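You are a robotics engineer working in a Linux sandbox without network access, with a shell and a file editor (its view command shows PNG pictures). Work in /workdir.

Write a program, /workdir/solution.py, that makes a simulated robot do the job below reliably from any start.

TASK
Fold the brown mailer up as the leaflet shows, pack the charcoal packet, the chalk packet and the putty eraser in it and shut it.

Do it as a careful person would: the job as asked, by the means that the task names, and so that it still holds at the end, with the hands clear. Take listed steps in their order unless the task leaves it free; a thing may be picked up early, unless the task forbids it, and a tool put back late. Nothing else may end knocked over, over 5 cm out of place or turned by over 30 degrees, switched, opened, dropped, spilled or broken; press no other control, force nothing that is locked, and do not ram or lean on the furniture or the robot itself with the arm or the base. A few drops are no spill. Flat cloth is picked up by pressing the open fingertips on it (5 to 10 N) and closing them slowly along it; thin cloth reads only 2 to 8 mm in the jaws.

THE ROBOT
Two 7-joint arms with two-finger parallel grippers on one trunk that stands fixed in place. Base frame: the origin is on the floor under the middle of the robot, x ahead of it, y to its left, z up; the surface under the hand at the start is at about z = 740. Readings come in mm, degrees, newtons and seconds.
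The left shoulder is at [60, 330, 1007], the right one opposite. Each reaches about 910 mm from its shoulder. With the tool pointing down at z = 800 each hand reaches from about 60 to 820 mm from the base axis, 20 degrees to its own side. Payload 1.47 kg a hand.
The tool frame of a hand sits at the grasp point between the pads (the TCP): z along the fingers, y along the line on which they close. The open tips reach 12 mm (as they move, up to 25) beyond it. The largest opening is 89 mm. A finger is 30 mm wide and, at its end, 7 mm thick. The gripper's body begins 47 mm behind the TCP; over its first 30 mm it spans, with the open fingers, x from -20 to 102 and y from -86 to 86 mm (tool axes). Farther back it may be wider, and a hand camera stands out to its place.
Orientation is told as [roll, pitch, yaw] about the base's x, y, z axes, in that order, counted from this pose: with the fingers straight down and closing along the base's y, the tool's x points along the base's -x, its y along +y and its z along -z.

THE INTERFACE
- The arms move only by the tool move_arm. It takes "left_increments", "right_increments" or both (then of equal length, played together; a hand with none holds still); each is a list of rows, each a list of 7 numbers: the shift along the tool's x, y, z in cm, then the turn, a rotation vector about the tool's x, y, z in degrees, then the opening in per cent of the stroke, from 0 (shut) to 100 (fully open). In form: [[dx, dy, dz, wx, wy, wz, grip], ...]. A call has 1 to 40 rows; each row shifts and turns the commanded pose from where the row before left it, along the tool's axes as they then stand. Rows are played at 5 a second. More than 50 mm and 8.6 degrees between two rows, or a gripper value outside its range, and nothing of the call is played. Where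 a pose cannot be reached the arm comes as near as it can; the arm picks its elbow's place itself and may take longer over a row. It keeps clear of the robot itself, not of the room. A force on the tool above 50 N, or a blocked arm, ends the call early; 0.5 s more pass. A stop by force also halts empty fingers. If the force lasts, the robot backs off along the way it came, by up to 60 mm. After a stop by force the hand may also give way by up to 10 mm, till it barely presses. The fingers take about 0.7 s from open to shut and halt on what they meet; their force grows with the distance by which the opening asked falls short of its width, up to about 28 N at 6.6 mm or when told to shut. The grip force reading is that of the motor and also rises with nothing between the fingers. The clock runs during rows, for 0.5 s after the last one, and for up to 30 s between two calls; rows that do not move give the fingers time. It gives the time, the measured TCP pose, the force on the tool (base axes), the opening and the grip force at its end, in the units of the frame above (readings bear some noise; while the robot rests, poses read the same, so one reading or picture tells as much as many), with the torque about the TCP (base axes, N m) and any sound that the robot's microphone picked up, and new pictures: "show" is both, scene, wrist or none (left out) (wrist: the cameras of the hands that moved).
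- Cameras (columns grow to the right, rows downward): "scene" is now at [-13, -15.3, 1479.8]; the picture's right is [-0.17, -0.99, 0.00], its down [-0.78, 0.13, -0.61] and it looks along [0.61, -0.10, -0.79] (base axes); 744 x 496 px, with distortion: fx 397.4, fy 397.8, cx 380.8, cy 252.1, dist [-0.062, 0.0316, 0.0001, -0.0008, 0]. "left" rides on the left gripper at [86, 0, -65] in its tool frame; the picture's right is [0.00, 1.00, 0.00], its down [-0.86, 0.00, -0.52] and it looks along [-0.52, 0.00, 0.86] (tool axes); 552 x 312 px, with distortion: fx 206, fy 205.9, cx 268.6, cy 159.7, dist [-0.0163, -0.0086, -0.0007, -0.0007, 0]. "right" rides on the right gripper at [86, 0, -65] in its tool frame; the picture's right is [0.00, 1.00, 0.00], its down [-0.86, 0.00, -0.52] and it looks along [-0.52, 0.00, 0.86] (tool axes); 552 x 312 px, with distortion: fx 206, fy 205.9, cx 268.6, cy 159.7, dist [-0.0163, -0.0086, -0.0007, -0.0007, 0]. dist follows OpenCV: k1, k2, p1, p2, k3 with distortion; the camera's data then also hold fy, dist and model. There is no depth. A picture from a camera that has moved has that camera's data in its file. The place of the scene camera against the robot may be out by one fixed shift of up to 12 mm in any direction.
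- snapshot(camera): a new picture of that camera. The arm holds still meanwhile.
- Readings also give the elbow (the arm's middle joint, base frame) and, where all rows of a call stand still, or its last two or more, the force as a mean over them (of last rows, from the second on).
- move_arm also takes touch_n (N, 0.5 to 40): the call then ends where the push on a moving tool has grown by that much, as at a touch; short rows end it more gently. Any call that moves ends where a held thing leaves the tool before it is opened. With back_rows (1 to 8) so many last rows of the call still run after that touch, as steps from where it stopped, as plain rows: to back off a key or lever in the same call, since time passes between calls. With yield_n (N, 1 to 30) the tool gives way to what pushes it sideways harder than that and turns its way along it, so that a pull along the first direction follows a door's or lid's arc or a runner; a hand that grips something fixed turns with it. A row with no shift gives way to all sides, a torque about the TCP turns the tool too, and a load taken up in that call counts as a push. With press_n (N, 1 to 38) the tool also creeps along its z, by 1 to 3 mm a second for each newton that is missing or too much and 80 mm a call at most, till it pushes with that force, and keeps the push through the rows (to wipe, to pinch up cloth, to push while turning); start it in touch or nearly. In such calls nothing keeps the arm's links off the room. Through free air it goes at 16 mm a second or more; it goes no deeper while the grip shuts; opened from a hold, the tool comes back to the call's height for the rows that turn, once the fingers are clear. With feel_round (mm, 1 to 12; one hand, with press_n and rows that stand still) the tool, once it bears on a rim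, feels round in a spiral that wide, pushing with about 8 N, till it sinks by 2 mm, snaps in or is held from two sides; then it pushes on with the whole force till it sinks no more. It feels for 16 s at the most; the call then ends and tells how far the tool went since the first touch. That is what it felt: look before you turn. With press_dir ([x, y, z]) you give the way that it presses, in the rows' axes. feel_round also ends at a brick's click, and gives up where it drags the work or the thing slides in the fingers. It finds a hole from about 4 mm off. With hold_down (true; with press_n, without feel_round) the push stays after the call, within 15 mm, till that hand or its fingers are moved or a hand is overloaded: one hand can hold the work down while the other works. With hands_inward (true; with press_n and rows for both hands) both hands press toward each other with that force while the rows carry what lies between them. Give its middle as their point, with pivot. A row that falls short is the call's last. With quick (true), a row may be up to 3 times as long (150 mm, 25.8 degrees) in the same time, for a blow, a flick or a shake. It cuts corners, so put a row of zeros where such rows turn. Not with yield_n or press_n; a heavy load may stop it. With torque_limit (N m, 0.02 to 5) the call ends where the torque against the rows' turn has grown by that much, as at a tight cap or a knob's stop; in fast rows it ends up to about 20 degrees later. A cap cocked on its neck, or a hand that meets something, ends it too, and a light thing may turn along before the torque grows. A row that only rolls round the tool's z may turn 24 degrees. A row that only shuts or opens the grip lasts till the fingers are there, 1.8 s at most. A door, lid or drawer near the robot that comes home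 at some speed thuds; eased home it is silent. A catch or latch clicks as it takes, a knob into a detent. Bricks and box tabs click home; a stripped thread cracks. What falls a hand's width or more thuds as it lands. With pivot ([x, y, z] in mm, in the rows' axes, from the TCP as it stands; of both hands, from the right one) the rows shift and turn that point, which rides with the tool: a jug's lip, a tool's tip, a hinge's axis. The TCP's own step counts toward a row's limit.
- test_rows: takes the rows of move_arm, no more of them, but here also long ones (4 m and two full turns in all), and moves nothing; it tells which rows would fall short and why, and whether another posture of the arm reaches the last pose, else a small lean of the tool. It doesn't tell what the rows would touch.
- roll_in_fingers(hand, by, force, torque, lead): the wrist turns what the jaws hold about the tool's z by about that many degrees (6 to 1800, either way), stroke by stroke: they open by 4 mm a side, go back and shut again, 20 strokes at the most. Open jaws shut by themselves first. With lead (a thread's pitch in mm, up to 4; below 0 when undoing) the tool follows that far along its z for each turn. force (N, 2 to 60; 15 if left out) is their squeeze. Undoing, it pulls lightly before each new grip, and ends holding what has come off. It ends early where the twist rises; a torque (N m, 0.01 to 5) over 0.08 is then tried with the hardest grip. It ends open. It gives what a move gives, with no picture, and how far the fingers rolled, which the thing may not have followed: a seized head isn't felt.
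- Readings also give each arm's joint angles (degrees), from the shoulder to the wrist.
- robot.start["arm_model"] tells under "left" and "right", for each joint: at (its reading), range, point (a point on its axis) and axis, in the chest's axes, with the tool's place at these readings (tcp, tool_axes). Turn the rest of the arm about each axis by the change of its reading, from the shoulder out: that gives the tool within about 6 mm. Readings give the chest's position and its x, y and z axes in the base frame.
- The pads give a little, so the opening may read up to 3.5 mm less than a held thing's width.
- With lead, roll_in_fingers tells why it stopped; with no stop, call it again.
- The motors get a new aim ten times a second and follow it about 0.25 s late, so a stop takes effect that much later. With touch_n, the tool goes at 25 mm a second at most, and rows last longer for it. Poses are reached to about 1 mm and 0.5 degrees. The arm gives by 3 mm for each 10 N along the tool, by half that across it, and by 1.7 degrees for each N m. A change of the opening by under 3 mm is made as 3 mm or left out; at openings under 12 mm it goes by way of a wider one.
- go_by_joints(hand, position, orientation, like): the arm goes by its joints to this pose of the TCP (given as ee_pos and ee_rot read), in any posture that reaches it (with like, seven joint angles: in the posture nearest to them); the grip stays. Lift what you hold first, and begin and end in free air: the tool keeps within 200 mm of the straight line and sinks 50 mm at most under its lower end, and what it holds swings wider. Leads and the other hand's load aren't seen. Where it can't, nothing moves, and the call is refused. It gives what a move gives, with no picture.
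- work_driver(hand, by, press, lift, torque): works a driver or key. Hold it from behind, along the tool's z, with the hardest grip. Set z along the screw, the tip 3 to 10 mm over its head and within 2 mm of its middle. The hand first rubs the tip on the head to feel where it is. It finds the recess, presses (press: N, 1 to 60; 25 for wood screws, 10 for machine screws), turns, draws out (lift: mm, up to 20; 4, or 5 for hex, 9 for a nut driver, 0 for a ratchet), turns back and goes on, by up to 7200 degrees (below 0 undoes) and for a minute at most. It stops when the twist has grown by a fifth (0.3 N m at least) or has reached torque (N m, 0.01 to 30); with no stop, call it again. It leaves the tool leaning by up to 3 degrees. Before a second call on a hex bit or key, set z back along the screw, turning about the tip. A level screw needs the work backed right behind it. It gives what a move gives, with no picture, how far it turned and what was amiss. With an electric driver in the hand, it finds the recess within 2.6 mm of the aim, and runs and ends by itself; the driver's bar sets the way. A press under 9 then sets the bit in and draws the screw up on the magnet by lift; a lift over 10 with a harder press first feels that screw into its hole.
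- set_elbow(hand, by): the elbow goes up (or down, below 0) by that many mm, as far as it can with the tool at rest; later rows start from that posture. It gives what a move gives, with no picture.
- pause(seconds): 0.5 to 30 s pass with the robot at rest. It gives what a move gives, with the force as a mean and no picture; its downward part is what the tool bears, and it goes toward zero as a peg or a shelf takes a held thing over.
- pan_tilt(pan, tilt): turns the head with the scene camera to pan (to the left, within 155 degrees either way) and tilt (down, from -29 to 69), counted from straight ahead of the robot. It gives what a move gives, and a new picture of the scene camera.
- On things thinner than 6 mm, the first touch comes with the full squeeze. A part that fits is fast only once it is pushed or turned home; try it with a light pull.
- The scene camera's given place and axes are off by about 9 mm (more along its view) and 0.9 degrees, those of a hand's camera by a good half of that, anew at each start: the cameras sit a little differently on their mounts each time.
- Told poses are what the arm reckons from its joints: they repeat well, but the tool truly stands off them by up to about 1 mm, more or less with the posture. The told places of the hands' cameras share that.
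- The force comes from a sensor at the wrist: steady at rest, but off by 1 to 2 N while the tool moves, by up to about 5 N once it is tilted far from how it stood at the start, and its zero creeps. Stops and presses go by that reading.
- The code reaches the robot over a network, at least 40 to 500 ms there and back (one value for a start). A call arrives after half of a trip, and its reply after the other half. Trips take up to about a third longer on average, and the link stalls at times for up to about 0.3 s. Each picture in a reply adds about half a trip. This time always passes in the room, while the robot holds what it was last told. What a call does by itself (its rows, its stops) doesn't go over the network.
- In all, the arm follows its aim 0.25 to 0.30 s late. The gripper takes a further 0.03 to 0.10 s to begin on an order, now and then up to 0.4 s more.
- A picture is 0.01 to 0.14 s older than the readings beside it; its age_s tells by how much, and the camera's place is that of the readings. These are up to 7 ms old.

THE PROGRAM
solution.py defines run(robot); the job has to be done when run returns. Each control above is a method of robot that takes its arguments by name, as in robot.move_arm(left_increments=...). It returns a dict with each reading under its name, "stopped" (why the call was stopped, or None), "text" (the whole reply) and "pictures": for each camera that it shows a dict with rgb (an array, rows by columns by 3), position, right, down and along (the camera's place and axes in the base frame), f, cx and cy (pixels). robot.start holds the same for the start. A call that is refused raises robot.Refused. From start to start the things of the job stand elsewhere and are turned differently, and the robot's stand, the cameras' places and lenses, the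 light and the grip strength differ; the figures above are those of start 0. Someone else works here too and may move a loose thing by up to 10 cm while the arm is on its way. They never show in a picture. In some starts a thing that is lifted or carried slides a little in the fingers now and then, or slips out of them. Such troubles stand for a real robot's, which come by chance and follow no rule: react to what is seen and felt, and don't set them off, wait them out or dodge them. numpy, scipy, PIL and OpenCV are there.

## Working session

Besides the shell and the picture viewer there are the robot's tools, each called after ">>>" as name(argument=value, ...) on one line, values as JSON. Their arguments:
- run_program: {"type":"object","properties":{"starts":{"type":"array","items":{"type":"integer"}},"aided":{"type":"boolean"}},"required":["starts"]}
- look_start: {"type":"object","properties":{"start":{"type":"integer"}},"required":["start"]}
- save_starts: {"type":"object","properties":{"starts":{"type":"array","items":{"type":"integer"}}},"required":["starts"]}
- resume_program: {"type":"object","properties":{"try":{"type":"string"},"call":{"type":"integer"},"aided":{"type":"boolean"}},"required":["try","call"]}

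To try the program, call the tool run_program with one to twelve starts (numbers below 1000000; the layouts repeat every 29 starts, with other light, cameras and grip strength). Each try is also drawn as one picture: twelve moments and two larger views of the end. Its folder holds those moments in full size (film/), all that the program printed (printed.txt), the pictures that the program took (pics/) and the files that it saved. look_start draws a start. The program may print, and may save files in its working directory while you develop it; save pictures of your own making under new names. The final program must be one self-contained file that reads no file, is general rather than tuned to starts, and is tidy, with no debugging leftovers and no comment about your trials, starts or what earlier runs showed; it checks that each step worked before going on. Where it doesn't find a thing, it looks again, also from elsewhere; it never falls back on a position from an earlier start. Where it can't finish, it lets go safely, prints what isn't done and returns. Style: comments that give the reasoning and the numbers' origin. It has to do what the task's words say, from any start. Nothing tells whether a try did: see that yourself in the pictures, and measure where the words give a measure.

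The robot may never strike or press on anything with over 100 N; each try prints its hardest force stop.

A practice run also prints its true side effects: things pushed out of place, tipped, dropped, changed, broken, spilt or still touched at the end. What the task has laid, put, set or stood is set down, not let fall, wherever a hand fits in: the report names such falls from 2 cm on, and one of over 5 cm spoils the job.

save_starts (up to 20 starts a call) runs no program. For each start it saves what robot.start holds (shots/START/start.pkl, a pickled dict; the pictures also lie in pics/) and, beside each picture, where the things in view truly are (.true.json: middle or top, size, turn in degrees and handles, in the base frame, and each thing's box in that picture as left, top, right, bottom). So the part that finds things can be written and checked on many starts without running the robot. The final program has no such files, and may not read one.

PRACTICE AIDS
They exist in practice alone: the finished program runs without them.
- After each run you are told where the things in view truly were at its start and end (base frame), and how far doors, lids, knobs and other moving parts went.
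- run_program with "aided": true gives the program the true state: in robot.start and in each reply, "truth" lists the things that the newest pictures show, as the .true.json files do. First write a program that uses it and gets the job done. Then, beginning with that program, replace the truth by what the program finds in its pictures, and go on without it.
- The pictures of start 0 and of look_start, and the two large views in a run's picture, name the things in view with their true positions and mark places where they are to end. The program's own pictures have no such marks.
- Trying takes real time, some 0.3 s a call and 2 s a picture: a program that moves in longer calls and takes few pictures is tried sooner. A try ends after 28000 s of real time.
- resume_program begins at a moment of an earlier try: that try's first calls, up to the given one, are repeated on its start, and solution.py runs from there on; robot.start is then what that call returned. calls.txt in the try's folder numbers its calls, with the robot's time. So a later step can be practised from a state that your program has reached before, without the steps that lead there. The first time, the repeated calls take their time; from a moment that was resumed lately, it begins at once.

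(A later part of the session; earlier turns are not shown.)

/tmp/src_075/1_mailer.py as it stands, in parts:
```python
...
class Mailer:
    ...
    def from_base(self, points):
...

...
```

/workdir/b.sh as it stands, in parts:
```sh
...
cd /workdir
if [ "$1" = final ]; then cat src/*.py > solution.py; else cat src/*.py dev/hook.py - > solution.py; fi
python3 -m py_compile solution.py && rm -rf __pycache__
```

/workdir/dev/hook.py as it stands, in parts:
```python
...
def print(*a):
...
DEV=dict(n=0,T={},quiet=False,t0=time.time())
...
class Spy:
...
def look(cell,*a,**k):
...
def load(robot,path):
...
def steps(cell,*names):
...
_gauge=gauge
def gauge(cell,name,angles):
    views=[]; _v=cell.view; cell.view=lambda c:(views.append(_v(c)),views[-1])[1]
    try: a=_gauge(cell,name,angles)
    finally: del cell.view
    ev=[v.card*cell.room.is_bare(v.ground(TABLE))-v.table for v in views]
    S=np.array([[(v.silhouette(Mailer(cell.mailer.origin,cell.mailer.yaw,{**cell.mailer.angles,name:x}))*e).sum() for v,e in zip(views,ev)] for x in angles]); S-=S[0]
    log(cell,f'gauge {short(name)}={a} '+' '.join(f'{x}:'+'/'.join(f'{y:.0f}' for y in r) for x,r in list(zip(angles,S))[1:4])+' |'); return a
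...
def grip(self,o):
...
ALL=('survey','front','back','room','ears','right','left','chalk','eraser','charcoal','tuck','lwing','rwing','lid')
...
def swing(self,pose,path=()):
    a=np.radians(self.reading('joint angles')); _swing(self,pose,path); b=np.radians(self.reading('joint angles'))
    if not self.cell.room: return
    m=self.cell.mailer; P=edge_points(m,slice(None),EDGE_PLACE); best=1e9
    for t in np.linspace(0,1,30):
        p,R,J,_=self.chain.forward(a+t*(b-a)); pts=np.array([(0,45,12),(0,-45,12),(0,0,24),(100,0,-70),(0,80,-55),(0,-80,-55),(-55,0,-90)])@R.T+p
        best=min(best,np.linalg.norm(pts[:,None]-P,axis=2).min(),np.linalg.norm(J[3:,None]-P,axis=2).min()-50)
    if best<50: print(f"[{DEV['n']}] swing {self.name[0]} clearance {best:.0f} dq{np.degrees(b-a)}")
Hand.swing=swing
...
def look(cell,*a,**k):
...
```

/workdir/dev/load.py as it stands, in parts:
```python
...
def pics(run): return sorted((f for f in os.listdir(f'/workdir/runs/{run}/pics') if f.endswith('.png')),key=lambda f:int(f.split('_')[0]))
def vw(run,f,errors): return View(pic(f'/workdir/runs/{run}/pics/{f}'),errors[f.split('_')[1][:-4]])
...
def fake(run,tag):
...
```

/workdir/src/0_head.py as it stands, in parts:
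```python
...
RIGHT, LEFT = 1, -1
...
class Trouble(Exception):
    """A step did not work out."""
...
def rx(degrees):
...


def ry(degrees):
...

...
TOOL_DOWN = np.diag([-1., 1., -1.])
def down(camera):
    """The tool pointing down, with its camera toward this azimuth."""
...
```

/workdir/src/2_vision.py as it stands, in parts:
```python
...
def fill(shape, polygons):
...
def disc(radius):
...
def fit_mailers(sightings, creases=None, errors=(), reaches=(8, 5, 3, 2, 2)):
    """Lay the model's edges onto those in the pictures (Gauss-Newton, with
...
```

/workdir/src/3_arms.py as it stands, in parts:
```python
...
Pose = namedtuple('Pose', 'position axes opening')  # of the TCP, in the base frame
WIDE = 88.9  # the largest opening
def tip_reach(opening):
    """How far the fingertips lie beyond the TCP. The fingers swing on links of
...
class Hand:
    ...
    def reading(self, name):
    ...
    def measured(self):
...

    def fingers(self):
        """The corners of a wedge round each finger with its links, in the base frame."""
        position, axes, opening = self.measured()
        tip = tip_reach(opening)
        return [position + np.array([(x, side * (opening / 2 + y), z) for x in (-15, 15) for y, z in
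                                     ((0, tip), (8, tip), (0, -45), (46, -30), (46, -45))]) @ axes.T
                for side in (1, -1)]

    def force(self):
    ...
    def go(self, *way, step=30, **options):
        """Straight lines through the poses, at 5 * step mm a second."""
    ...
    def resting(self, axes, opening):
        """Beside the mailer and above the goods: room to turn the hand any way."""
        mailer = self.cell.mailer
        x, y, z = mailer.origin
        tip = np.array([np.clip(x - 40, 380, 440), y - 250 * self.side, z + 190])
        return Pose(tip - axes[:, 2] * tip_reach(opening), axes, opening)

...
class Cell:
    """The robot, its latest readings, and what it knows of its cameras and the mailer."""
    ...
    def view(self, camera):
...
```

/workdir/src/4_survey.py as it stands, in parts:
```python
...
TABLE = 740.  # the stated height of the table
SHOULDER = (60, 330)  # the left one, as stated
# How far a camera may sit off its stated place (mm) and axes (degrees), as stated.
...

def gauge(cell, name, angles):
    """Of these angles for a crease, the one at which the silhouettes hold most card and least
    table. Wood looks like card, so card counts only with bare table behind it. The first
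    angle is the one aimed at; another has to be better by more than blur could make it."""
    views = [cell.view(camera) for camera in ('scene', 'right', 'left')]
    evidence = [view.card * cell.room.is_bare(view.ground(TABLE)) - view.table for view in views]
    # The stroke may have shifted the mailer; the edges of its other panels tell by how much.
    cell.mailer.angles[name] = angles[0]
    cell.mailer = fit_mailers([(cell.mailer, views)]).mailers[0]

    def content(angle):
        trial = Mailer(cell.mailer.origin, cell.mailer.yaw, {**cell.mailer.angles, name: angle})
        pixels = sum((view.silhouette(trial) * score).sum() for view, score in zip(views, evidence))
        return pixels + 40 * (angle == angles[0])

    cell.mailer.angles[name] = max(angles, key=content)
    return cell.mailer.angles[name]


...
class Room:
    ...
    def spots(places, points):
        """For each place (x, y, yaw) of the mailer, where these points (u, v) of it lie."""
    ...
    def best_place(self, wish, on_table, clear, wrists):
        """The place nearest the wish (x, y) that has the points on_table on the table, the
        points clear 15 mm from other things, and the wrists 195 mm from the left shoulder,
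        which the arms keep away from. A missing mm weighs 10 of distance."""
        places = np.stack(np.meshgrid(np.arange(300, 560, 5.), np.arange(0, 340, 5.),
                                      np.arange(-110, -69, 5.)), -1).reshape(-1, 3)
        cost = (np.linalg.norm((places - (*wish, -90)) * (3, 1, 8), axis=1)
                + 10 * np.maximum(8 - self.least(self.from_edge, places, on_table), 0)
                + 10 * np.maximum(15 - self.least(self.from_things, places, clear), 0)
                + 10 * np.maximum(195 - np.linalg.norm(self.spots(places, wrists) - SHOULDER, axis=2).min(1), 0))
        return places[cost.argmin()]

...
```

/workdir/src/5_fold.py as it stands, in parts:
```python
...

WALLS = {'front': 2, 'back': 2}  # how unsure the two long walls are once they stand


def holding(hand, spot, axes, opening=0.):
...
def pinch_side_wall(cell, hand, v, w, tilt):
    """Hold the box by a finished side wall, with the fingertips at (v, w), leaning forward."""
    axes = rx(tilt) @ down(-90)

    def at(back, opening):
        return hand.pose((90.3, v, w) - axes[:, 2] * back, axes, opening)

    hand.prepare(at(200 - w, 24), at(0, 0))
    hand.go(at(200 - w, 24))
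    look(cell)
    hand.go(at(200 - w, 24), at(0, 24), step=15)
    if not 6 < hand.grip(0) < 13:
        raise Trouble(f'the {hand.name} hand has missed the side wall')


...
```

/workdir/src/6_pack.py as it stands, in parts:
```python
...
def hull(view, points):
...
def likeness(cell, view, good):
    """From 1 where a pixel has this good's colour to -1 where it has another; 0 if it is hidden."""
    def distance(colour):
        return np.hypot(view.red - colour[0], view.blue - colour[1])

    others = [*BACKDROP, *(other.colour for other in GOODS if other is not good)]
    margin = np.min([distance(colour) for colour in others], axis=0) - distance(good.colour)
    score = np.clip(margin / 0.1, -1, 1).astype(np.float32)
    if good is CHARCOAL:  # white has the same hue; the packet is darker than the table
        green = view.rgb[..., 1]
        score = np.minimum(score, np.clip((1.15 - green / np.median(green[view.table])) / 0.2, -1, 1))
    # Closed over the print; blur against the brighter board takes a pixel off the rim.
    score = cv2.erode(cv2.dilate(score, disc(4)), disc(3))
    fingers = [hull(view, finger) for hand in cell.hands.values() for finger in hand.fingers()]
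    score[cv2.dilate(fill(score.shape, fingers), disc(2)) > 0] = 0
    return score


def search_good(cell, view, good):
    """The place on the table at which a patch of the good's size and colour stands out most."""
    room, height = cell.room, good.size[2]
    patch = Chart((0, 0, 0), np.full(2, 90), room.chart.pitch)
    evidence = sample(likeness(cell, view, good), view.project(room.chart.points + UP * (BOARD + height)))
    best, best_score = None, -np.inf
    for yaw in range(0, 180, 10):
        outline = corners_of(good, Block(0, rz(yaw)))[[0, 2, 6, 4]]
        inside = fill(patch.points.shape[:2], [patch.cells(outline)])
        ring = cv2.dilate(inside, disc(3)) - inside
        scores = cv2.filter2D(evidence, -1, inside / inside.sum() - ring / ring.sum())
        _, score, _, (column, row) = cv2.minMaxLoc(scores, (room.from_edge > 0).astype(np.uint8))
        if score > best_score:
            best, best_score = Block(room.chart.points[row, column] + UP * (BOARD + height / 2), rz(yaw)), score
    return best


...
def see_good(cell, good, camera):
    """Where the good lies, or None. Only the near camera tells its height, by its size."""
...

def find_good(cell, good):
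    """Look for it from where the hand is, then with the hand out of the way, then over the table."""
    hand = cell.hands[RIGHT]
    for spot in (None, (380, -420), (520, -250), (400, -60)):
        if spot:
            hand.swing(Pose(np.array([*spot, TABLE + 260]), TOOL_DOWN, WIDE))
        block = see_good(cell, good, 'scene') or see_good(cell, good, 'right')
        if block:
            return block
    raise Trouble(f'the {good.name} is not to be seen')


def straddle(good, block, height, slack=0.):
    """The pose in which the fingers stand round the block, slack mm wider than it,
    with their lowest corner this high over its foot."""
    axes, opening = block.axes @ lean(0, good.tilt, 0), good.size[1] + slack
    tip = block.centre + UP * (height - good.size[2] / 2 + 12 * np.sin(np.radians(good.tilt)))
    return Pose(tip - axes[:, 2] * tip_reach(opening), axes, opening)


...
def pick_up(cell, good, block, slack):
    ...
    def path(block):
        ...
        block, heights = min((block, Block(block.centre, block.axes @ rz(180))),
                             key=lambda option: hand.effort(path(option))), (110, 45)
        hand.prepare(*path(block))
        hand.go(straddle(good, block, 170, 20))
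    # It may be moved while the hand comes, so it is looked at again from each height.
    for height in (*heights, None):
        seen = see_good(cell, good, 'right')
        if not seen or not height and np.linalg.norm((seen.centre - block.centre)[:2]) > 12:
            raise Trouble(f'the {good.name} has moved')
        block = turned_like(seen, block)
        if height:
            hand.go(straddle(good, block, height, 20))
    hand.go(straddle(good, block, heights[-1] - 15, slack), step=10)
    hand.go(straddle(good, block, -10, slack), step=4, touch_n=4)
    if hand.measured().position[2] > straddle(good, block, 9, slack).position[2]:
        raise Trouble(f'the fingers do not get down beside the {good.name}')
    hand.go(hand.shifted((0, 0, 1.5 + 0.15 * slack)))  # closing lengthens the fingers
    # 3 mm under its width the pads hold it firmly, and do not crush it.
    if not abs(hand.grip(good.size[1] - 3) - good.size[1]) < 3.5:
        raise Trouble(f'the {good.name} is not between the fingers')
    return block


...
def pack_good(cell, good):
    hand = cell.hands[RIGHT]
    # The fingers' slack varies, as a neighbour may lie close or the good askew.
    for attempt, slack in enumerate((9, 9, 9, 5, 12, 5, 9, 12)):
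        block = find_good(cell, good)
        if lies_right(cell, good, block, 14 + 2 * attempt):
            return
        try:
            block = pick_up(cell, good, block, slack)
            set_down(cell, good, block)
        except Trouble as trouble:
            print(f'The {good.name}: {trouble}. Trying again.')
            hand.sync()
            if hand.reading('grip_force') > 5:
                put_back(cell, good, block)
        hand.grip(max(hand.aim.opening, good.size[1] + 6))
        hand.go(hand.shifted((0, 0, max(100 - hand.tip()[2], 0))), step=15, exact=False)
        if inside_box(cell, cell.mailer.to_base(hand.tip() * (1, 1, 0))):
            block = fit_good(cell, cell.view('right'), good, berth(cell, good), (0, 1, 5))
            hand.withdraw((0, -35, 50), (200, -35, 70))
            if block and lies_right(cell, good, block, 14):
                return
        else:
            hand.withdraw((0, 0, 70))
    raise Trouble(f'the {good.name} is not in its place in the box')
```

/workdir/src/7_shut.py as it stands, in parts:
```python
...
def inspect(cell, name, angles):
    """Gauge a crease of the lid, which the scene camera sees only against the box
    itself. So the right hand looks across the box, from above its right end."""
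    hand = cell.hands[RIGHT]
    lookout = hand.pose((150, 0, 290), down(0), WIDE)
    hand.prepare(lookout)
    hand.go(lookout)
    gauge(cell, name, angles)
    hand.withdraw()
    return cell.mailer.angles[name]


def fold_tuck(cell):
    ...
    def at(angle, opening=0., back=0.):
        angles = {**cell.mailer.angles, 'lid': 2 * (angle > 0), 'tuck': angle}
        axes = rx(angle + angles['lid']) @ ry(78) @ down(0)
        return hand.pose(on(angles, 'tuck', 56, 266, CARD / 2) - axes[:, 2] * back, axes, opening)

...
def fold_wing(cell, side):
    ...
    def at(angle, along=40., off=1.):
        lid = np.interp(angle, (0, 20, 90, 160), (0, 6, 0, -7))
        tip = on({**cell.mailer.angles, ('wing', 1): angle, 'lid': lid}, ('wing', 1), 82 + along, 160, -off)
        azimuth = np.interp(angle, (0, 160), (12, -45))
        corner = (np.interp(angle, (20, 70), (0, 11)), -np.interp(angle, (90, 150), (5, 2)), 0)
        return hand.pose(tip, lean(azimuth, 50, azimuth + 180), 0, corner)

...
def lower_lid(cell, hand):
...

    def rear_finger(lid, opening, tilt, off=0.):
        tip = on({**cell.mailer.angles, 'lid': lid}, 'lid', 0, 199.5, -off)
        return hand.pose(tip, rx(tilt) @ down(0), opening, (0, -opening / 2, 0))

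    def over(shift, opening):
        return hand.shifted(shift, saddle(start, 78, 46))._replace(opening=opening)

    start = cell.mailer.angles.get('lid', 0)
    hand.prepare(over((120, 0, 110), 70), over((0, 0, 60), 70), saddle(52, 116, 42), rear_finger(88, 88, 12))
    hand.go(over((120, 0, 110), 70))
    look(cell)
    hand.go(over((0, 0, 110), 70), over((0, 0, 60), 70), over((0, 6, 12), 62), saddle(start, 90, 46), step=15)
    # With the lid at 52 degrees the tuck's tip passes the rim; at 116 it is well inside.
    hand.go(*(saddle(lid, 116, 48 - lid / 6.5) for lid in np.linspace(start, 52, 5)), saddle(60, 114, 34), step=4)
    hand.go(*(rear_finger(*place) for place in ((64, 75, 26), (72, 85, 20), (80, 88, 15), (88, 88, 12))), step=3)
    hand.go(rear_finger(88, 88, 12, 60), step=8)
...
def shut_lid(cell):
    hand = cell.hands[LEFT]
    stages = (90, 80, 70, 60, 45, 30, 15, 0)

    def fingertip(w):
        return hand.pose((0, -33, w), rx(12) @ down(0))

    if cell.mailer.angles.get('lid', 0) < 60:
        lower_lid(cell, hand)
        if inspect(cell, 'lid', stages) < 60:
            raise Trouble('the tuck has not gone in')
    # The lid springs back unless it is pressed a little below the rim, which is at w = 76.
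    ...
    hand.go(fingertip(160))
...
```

```bash
cd /workdir && sed -n '/== eraser/,$p' runs/076_start10/log.txt | head -24 | cut -c1-330; grep -h "gauge\|MOVED\|swing" runs/076_start6/log.txt runs/076_start1/log.txt | cut -c1-150
```

```text
== eraser done at call 352 t=639s real=1075s
[354] fit charc (0, 1, 5) err[-174.4  864.7    0. ] 70.5 pitch0.0/0 [-458.9   64.7   17. ]
   >357 test right hand would fall short: row 1, 2, 3 (row 1: the arm is stretched; short by 324.0 mm and 0.0 degrees; another posture of the arm reaches the last pose)
   >359 test right hand would fall short: row 1, 2, 3 (row 1: the arm is stretched; short by 325.0 mm and 0.0 degrees; another posture of the arm reaches the last pose)
   >361 test right hand would fall short: row 1, 2, 3 (row 1: the arm is stretched; short by 325.0 mm and 0.0 degrees; another posture of the arm reaches the last pose)
   >363 test right hand would fall short: row 1, 2, 3 (row 1: the arm is stretched; short by 325.0 mm and 0.0 degrees; another posture of the arm reaches the last pose)
   >365 test right hand would fall short: row 1, 2, 3 (row 1: the arm is stretched; short by 325.0 mm and 0.0 degrees; another posture of the arm reaches the last pose)
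The charcoal packet: the right arm finds no posture for its next stroke. Trying again.
[371] fit charc (0, 1, 5) err[-174.9  865.5    0. ] 71.8 pitch0.0/0 [-459.8   64.2   17. ]
   >373 test right hand would fall short: row 1, 2, 3 (row 1: the arm is stretched; short by 325.0 mm and 0.0 degrees; another posture of the arm reaches the last pose)
   >375 test right hand would fall short: row 1, 2, 3 (row 1: the arm is stretched; short by 325.0 mm and 0.0 degrees; another posture of the arm reaches the last pose)
   >377 test right hand would fall short: row 1, 2, 3 (row 1: the arm is stretched; short by 325.0 mm and 0.0 degrees; another posture of the arm reaches the last pose)
   >379 test right hand would fall short: row 1, 2, 3 (row 1: the arm is stretched; short by 325.0 mm and 0.0 degrees; another posture of the arm reaches the last pose)
   >381 test right hand would fall short: row 1, 2, 3 (row 1: the arm is stretched; short by 325.0 mm and 0.0 degrees; another posture of the arm reaches the last pose)
The charcoal packet: the right arm finds no posture for its next stroke. Trying again.
[387] fit charc (0, 1, 5) err[-174.4  865.4    0. ] 70.2 pitch0.0/0 [-459.6   64.7   17. ]
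   >389 test right hand would fall short: row 1, 2, 3 (row 1: the arm is stretched; short by 325.0 mm and 0.0 degrees; another posture of the arm reaches the last pose)
   >391 test right hand would fall short: row 1, 2, 3 (row 1: the arm is stretched; short by 325.0 mm and 0.0 degrees; another posture of the arm reaches the last pose)
   >393 test right hand would fall short: row 1, 2, 3 (row 1: the arm is stretched; short by 325.0 mm and 0.0 degrees; another posture of the arm reaches the last pose)
   >395 test right hand would fall short: row 1, 2, 3 (row 1: the arm is stretched; short by 325.0 mm and 0.0 degrees; another posture of the arm reaches the last pose)
   >397 test right hand would fall short: row 1, 2, 3 (row 1: the arm is stretched; short by 324.0 mm and 0.0 degrees; another posture of the arm reaches the last pose)
The charcoal packet: the right arm finds no posture for its next stroke. Trying again.
[403] fit charc (0, 1, 5) err[-174.6  865.8    0. ] 71.7 pitch0.0/0 [-460.1   64.6   17. ]
   >405 test right hand would fall short: row 1, 2, 3 (row 1: the arm is stretched; short by 325.0 mm and 0.0 degrees; another posture of the arm reaches the last pose)
      MOVED [2.6 2.6] -6.0
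      MOVED [ 0.  -6.4] 0.7
[87] gauge F=78 45:-720/-4083/-1445 15:-1855/-6576/-5047 | B14 F80 d[-0.5  0.6] -0.2
[97] swing r clearance 42 dq[-227.2   10.6  223.8   -7.5  -45.5   12.2   24.1]
[115] gauge B=78 45:-828/-114/-9179 15:-921/-1874/-10918 | B79 F80 d[ 0.2 -0.5] -0.0
      MOVED [-0.4 -7.3] 1.7
[167] gauge Lbe=82 40:-102/0/19 0:-130/0/-570 | B68 F80 Lbe80 d[-0.3  0.4] 0.2
[182] gauge Lfe=82 40:0/0/0 0:0/0/-110 | B68 F70 Lbe80 Lfe82 d[ 0.5 -0.1] 0.1
      MOVED [ 5.8 -2.3] 0.0
      MOVED [4.9 2.9] 1.3
[222] gauge Rbe=82 40:-87/0/0 0:-200/-777/0 | B85 F90 Rbe81 Lbe89 Lfe89 d[-1.1  0. ] -0.2
[237] gauge Rfe=82 40:0/0/0 0:0/0/0 | B86 F90 Rbe81 Rfe87 Lbe89 Lfe89 d[-1.6 -0.9] 0.3
[267] swing l clearance 4 dq[ 234.9  -67.8 -269.4  -21.7   90.4   14.6  276. ]
[417] gauge T=80 60:0/-536/2 45:-12/-1153/2 30:-445/-1799/2 | B89 F89 T80 Ro90 Rt85 Ri94 Rbe90 Lo90 Lt94 Li86 d[-1.   0.6] 0.4
[447] gauge Lw=94 74:-116/0/0 50:-228/0/0 25:-282/0/-119 | B89 F90 T79 Ro90 Rt85 Ri94 Rbe90 Lo90 Lt94 Li86 Lw95 d[-0.9 -2.1] 0.1
[477] gauge Rw=94 74:-11/0/-9 50:-176/0/-31 25:-305/-1/-34 | F90 T78 Ro90 Rt85 Ri94 Rw93 Lo90 Lt93 Li87 Lbe90 Lfe90 Lw95 d[-0.7 -1.6] -0.1
[498] gauge L=80 80:-1/54/76 70:-9/71/64 60:-25/-152/52 | B91 F89 L72 T104 Ro90 Rt85 Ri94 Rw93 Lo90 Lt93 Li87 Lfe90 Lw94 d[-0.8 -0.2] 0.0
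[516] gauge L=90 80:0/-16/-1 70:-8/-187/-36 60:-28/-356/-36 | B91 F89 L91 T88 Ro90 Rt85 Ri94 Rw93 Lo90 Lt93 Li87 Lw94 d[-0.5 -0.3] -0.0
      MOVED [0.8 4. ] 2.8
      MOVED [-0.8 -6.6] 0.6
[81] gauge F=78 45:-1363/-3718/-963 15:-3118/-6181/-3371 | B15 F79 d[-1.6  1. ] -0.1
[93] swing l clearance 9 dq[ 217.3  -50.2 -241.4    7.3   50.1    6.3  -54.2]
[110] gauge B=78 45:-1487/-128/-12070 15:-1058/-2860/-12698 | B80 F79 d[-0.4  0.5] 0.1
[122] swing l clearance 2 dq[-162.8   54.1  214.2    2.1  -85.2   -1.2   89.5]
      MOVED [-3.1 -8. ] 1.6
[162] gauge Lbe=82 40:-171/0/5 0:-240/0/-664 | B70 F79 Lbe81 d[-0.5  1.5] 0.4
[177] gauge Lfe=82 40:0/0/13 0:0/0/-131 | B70 F70 Lbe81 Lfe82 d[0.6 1.4] 0.2
      MOVED [ 5.5 -2. ] 0.1
[217] gauge Rbe=82 40:-145/0/0 0:-304/-717/0 | B86 F89 Rbe82 Lbe90 Lfe90 d[-1.4  0.6] -0.5
[232] gauge Rfe=82 40:0/0/0 0:0/-9/0 | B86 F89 Rbe82 Rfe83 Lbe90 Lfe90 d[-1.7  0.3] -0.3
[262] swing l clearance 26 dq[ 218.4  -53.1 -259.8  -15.8   98.9   15.6  261.4]
[427] gauge T=80 60:0/-513/0 45:-11/-1053/0 30:-670/-1675/0 | F89 T79 Ro90 Rt84 Ri95 Rbe90 Lo90 Lt89 Li91 d[-2.   1.4] 0.0
[457] gauge Lw=94 74:-185/0/0 50:-386/0/0 25:-450/-1/-93 | F90 T78 Ro90 Rt84 Ri95 Rbe90 Rfe90 Lo90 Lt89 Li91 Lw96 d[-1.6 -1.3] 0.0
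[487] gauge Rw=94 74:-57/0/0 50:-328/0/0 25:-509/-4/0 | B89 F90 T78 Ro90 Rt84 Ri95 Rw95 Lo90 Lt88 Li91 Lbe90 Lw96 d[-1.2 -1.2] -0.2
[507] gauge L=80 80:0/43/0 70:-12/-20/0 60:-28/-215/0 | B91 F89 L73 T103 Ro90 Rt84 Ri95 Rw95 Lo90 Lt88 Li91 Lfe90 Lw96 d[-1.6  0.5] -0.1
[525] gauge L=90 80:0/-32/0 70:0/-178/0 60:-10/-346/0 | B91 F89 L91 T88 Ro90 Rt84 Rfe90 Rw95 Lo90 Lt88 Li91 Lw96 d[-1.8  0.4] 0.1
```

```bash
cd /workdir && python3 - <<'E'
import sys; sys.path.insert(0,'/workdir/dev')
from load import *
run='076_start17'; cell=fake(run,'left'); m=cell.mailer; m.angles['lid']=0
P=[p for p in pics(run) if 'scene' in p and 330<int(p[:3])<480]
for p in P:
    f=fit_mailers([(m,[vw(run,p,cell.errors)])],{'lid':6},reaches=(14,10,6,3,2)); q=f.mailers[0]; print(p[:3],f"{q.angles['lid']:.0f}±{f.sigma['lid']:.1f}",*np.round(m.from_base(q.origin)[:2]),end=' | ')
print(); run='076_start10'; P=[p for p in pics(run) if 375<int(p[:3])<400]; print(P)
print(json.load(open('shots/10/pics/000_scene.true.json')).keys(),[t['name'] for t in json.load(open('shots/10/pics/000_scene.true.json'))['things'] if 'mailer' not in t['name']])
E
grep -n "^3[4-9][0-9] \|^40[0-9] " runs/076_start17/calls.txt | grep -v snapshot | awk '{printf "%s:%s ",$1,$4}' | sed 's/[0-9]*://' | cut -c1-900
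```

```text
334 -10±1.1 4.0 -2.0 | 340 -11±0.9 4.0 -2.0 | 343 -11±0.9 4.0 -2.0 | 344 -11±1.0 4.0 -2.0 | 350 -11±0.9 3.0 -2.0 | 353 -11±1.0 4.0 -2.0 | 356 -11±1.0 4.0 -2.0 | 362 -12±1.0 3.0 -2.0 | 370 -12±0.9 4.0 -2.0 | 371 -12±1.1 3.0 -2.0 | 377 -11±1.5 4.0 -2.0 | 380 -12±1.1 4.0 -2.0 | 383 -12±1.1 4.0 -2.0 | 390 -10±1.2 4.0 -2.0 | 396 -11±1.1 4.0 -2.0 | 399 -12±1.0 4.0 -2.0 | 400 -11±1.0 3.0 -2.0 | 406 -12±1.0 4.0 -2.0 | 409 -11±1.0 4.0 -2.0 | 412 -12±1.0 4.0 -2.0 | 418 -12±1.0 4.0 -3.0 | 423 -11±1.1 3.0 -2.0 | 429 -11±1.0 4.0 -2.0 | 436 -12±1.4 3.0 -2.0 | 447 -9±1.5 4.0 -2.0 | 456 -8±1.3 3.0 -1.0 | 468 -2±1.3 11.0 6.0 | 477 -4±2.3 12.0 8.0 | 
['378_scene.png', '379_scene.png', '395_scene.png', '396_scene.png']
dict_keys(['time_s', 'things']) ['charcoal packet', 'chalk packet', 'putty eraser', 'goods board']
340:move_arm 341:341:move_arm 342:342:move_arm 343:343:move_arm 344:344:move_arm 347:347:move_arm 348:348:go_by_joints 349:349:test_rows 350:350:move_arm 353:353:move_arm 356:356:move_arm 359:359:move_arm 360:360:move_arm 361:361:move_arm 362:362:move_arm 363:363:move_arm 366:366:move_arm 367:367:move_arm 368:368:move_arm 369:369:move_arm 372:372:move_arm 373:373:move_arm 376:376:move_arm 377:377:go_by_joints 378:378:test_rows 379:379:move_arm 382:382:move_arm 385:385:move_arm 388:388:move_arm 389:389:move_arm 390:390:move_arm 391:391:move_arm 392:392:move_arm 396:396:move_arm 399:399:move_arm 400:400:move_arm 401:401:move_arm 402:402:move_arm 405:405:move_arm 406:406:move_arm 407:407:move_arm 408:408:go_by_joints 409:409:test_rows 
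```

```bash
cd /workdir && python3 - <<'E'
import sys; sys.path.insert(0,'/workdir/dev')
from load import *
run='076_start17'; cell=fake(run,'left'); m=cell.mailer; m.angles['lid']=0
P=[p for p in pics(run) if 'scene' in p and 255<int(p[:3])<335]
for p in P:
    f=fit_mailers([(m,[vw(run,p,cell.errors)])],{'lid':6},reaches=(14,10,6,3,2)); q=f.mailers[0]; print(p[:3],f"{q.angles['lid']:.0f}±{f.sigma['lid']:.1f}",*np.round(m.from_base(q.origin)[:2]),end=' | ')
a=cv2.imread('runs/076_start10/pics/378_scene.png'); b=cv2.imread('runs/076_start10/pics/029_scene.png') if os.path.exists('runs/076_start10/pics/029_scene.png') else a
print([p for p in pics('076_start10')][:14])
cv2.imwrite('v.png',np.hstack([a,cv2.imread('runs/076_start10/pics/'+[p for p in pics('076_start10') if 'scene' in p][1])]))
E
sed -n '/== ears/,/== left/p' runs/076_start17/log.txt | cut -c1-170 | tail -12
```

```text
258 -3±0.9 -1.0 -1.0 | 266 -4±0.9 -3.0 -1.0 | 284 -1±1.0 0.0 -3.0 | 295 -12±2.6 1.0 -1.0 | 310 -12±1.0 4.0 -3.0 | 311 -11±1.0 4.0 -2.0 | 317 -12±1.0 4.0 -3.0 | 320 -12±1.0 3.0 -2.0 | 323 -11±0.9 3.0 -3.0 | 329 -11±1.0 3.0 -2.0 | 334 -10±1.1 4.0 -2.0 | ['000_scene.png', '000_left.png', '000_right.png', '004_scene.png', '005_scene.png', '009_right.png', '010_left.png', '011_scene.png', '015_right.png', '016_left.png', '017_scene.png', '022_right.png', '023_left.png', '024_scene.png']
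[232] held r[ 72.1 -21.2  46.1]F[ 0.6  0.6 -0.8] l[91.2  4.5  7.9]F[ 0.5 -0.2  7. ] B87 F91 Rbe83 Rfe145 Lbe90 Lfe90 d[-0.9 -0.2] -0.5
[237] gauge Rfe=82 40:0/0/0 0:0/0/0 | B87 F91 Rbe83 Rfe85 Lbe90 Lfe90 d[-1.7 -0.7] 0.2
[245] look n288 s0.32 Ri~3 | B87 F91 Ro17 Rt8 Ri7 Lbe90 Lfe89 d[-0.3  0.2] -0.0
   >249 move heard: click
== right done at call 256 t=458s real=809s
[262] look n416 s0.57  | F91 Ro90 Rt84 Ri95 Rbe90 Rfe90 d[-0.4  0.2] 0.2
[264] grip r 0 -> 9.5 28N
[265] grip l 0 -> 0.0 23N
[267] swing l clearance 10 dq[ 228.9  -60.5 -265.3  -18.8   92.5   15.3  270.7]
[273] look n238 s0.41 Li~4 | B88 F91 L-12 Ro90 Rt85 Ri96 Rbe90 Lo17 Lt8 Li7 d[-1.3 -0.7] -0.2
   >277 move heard: click
== left done at call 284 t=513s real=917s
```

View /workdir/v.png

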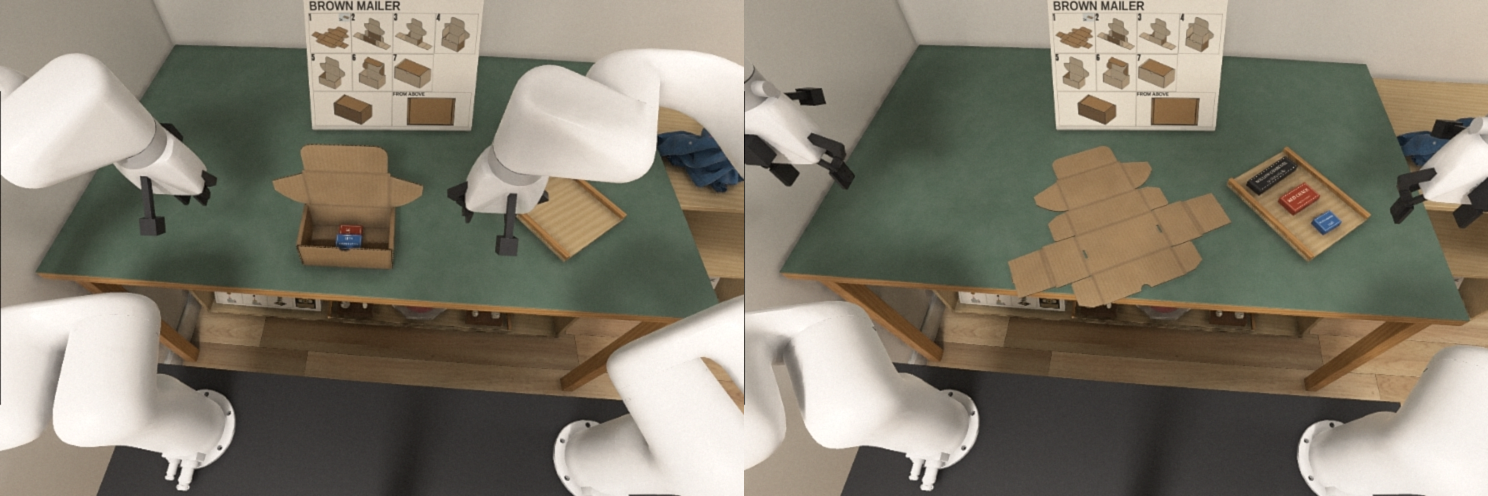

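```bash
cd /workdir && python3 - <<'E'
def sub(f,a,b,n=1):
    s=open(f'src/{f}').read(); assert s.count(a)==n,(f,a,s.count(a))
    open(f'src/{f}','w').write(s.replace(a,b))
F='3_arms.py'
sub(F,'''    def fingers(self):
        """The corners of a wedge round each finger with its links, in the base frame."""
        position, axes, opening = self.measured()
        tip = tip_reach(opening)
        return [position + np.array([(x, side * (opening / 2 + y), z) for x in (-15, 15) for y, z in
                                     ((0, tip), (8, tip), (0, -45), (46, -30), (46, -45))]) @ axes.T
                for side in (1, -1)]
''','''    def dark_parts(self):
        """The corners of a wedge round each finger with its links, and round
        the camera with its strut, in the base frame."""
        position, axes, opening = self.measured()
        tip = tip_reach(opening)
        fingers = [[(x, side * (opening / 2 + y), z) for x in (-15, 15)
                    for y, z in ((0, tip), (8, tip), (0, -45), (46, -30), (46, -45))] for side in (1, -1)]
        camera = [(x, y, z) for y in (-16, 16) for x, z in ((30, -125), (30, -100), (78, -58), (106, -70), (96, -98))]
        return [position + np.array(part) @ axes.T for part in (*fingers, camera)]
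''')
sub(F,'''        """Beside the mailer and above the goods: room to turn the hand any way."""
        mailer = self.cell.mailer
        x, y, z = mailer.origin
        tip = np.array([np.clip(x - 40, 380, 440), y - 250 * self.side, z + 190])
''','''        """Room to turn the hand any way: beside the mailer, and so high that a swing
        by the joints, which may sink by 50 mm, clears the raised lid (240) and the leaflet (265)."""
        x, y, z = self.cell.mailer.origin
        tip = np.array([np.clip(x - 40, 380, 440), y - 260 * self.side, z + 320])
''')
F='4_survey.py'
sub(F,"def gauge(cell, name, angles):","def gauge(cell, name, angles, creases=None):")
sub(F,"fit_mailers([(cell.mailer, views)]).mailers[0]","fit_mailers([(cell.mailer, views)], creases).mailers[0]")
sub(F,"SHOULDER = (60, 330)  # the left one, as stated","SHOULDERS = {LEFT: (60, 330), RIGHT: (60, -330)}  # as stated")
sub(F,'''        cost = (np.linalg.norm((places - (*wish, -90)) * (3, 1, 8), axis=1)''','''        from_shoulder = np.linalg.norm(self.spots(places, wrists) - SHOULDERS[LEFT], axis=2).min(1)
        cost = (np.linalg.norm((places - (*wish, -90)) * (3, 1, 8), axis=1)''')
sub(F,"np.maximum(195 - np.linalg.norm(self.spots(places, wrists) - SHOULDER, axis=2).min(1), 0))","np.maximum(195 - from_shoulder, 0))")
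F='5_fold.py'
sub(F,'''    hand.go(at(200 - w, 24))
    look(cell)
''','''    hand.go(at(200 - w, 24))
    look(cell, UPRIGHT_LID)
''')
sub(F,'''once they stand
''','''once they stand
UPRIGHT_LID = {'lid': 4}
''')
F='6_pack.py'
sub(F,'''    fingers = [hull(view, finger) for hand in cell.hands.values() for finger in hand.fingers()]
    score[cv2.dilate(fill(score.shape, fingers), disc(2)) > 0] = 0
''','''    position, axes = view.camera()
    hiding = [hull(view, part) for hand in cell.hands.values() for part in hand.dark_parts()
              if ((part - position) @ axes[:, 2]).min() > 20]
    score[cv2.dilate(fill(score.shape, hiding), disc(2)) > 0] = 0
''')
sub(F,'''    """The place on the table at which a patch of the good's size and colour stands out most."""
    room, height = cell.room, good.size[2]
''','''    """The place on the table, within the 800 mm that the right hand reaches pointing
    down, at which a patch of the good's size and colour stands out most."""
    room, height = cell.room, good.size[2]
    near = np.linalg.norm(room.chart.points[..., :2] - SHOULDERS[RIGHT], axis=2) < 800
''')
sub(F,"(room.from_edge > 0).astype(np.uint8))","(near & (room.from_edge > 0)).astype(np.uint8))")
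s=open('src/'+F).read()
a=s.index("def find_good("); b=s.index("def straddle(")
s=s[:a]+'''def find_good(cell, good, from_rest):
    """Look for it with the hand at rest, then with the hand out of the way, then from over the table."""
    hand = cell.hands[RIGHT]
    for spot in (None, (300, -520), (520, -280), (400, -60))[0 if from_rest else 1:]:
        if spot:
            hand.swing(Pose(np.array([*spot, TABLE + 330]), TOOL_DOWN, WIDE))
        block = see_good(cell, good, 'scene') or see_good(cell, good, 'right')
        if block:
            return block
    raise Trouble('it is not to be seen')


'''+s[b:]
open('src/'+F,'w').write(s)
sub(F,"block = find_good(cell, good)\n","block = find_good(cell, good, attempt % 3 < 2)\n")
sub(F,"raise Trouble(f'the {good.name} has moved')","raise Trouble('it has moved')")
sub(F,"raise Trouble(f'the fingers do not get down beside the {good.name}')","raise Trouble('the fingers do not get down beside it')")
sub(F,'''    # 3 mm under its width the pads hold it firmly, and do not crush it.
    if not abs(hand.grip(good.size[1] - 3) - good.size[1]) < 3.5:
        raise Trouble(f'the {good.name} is not between the fingers')
''','''    # 3 mm under its width the pads hold it firmly (6 to 20 N), and do not crush it.
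    if not -2 < hand.grip(good.size[1] - 3) - good.size[1] < 4:
        raise Trouble('it is not between the fingers')
''')
sub(F,"            if hand.reading('grip_force') > 5:\n","            if hand.reading('grip_width') > hand.aim.opening + 1:\n")
sub(F,"raise Trouble(f'the {good.name} is not in its place in the box')","raise Trouble('it is not in its place in the box')")
F='7_shut.py'
sub(F,"    gauge(cell, name, angles)\n","    gauge(cell, name, angles, None if name == 'lid' else UPRIGHT_LID)\n")
sub(F,'''        angles = {**cell.mailer.angles, 'lid': 2 * (angle > 0), 'tuck': angle}
        axes = rx(angle + angles['lid']) @ ry(78) @ down(0)
''','''        lid = cell.mailer.angles['lid'] + 2 * (angle > start)  # it follows the tuck a little
        angles = {**cell.mailer.angles, 'lid': lid, 'tuck': angle}
        axes = rx(angle + lid) @ ry(78) @ down(0)
''')
sub(F,"        lid = np.interp(angle, (0, 20, 90, 160), (0, 6, 0, -7))","        lid = cell.mailer.angles['lid'] + np.interp(angle, (0, 20, 90, 160), (0, 6, 0, -7))")
sub(F,"start = cell.mailer.angles.get('lid', 0)","start = cell.mailer.angles['lid']")
sub(F,"if cell.mailer.angles.get('lid', 0) < 60:","if cell.mailer.angles['lid'] < 60:")
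s=open('dev/hook.py').read()
s=s.replace("def gauge(cell,name,angles):","def gauge(cell,name,angles,creases=None):").replace("_gauge(cell,name,angles)","_gauge(cell,name,angles,creases)").replace("if best<50:","if best<70:")
open('dev/hook.py','w').write(s)
E
./b.sh <<'E'
def run(robot):
    DEV['aided']=True
    steps(Cell(Spy(robot)),*ALL)
E
```

```text
(no output)
```

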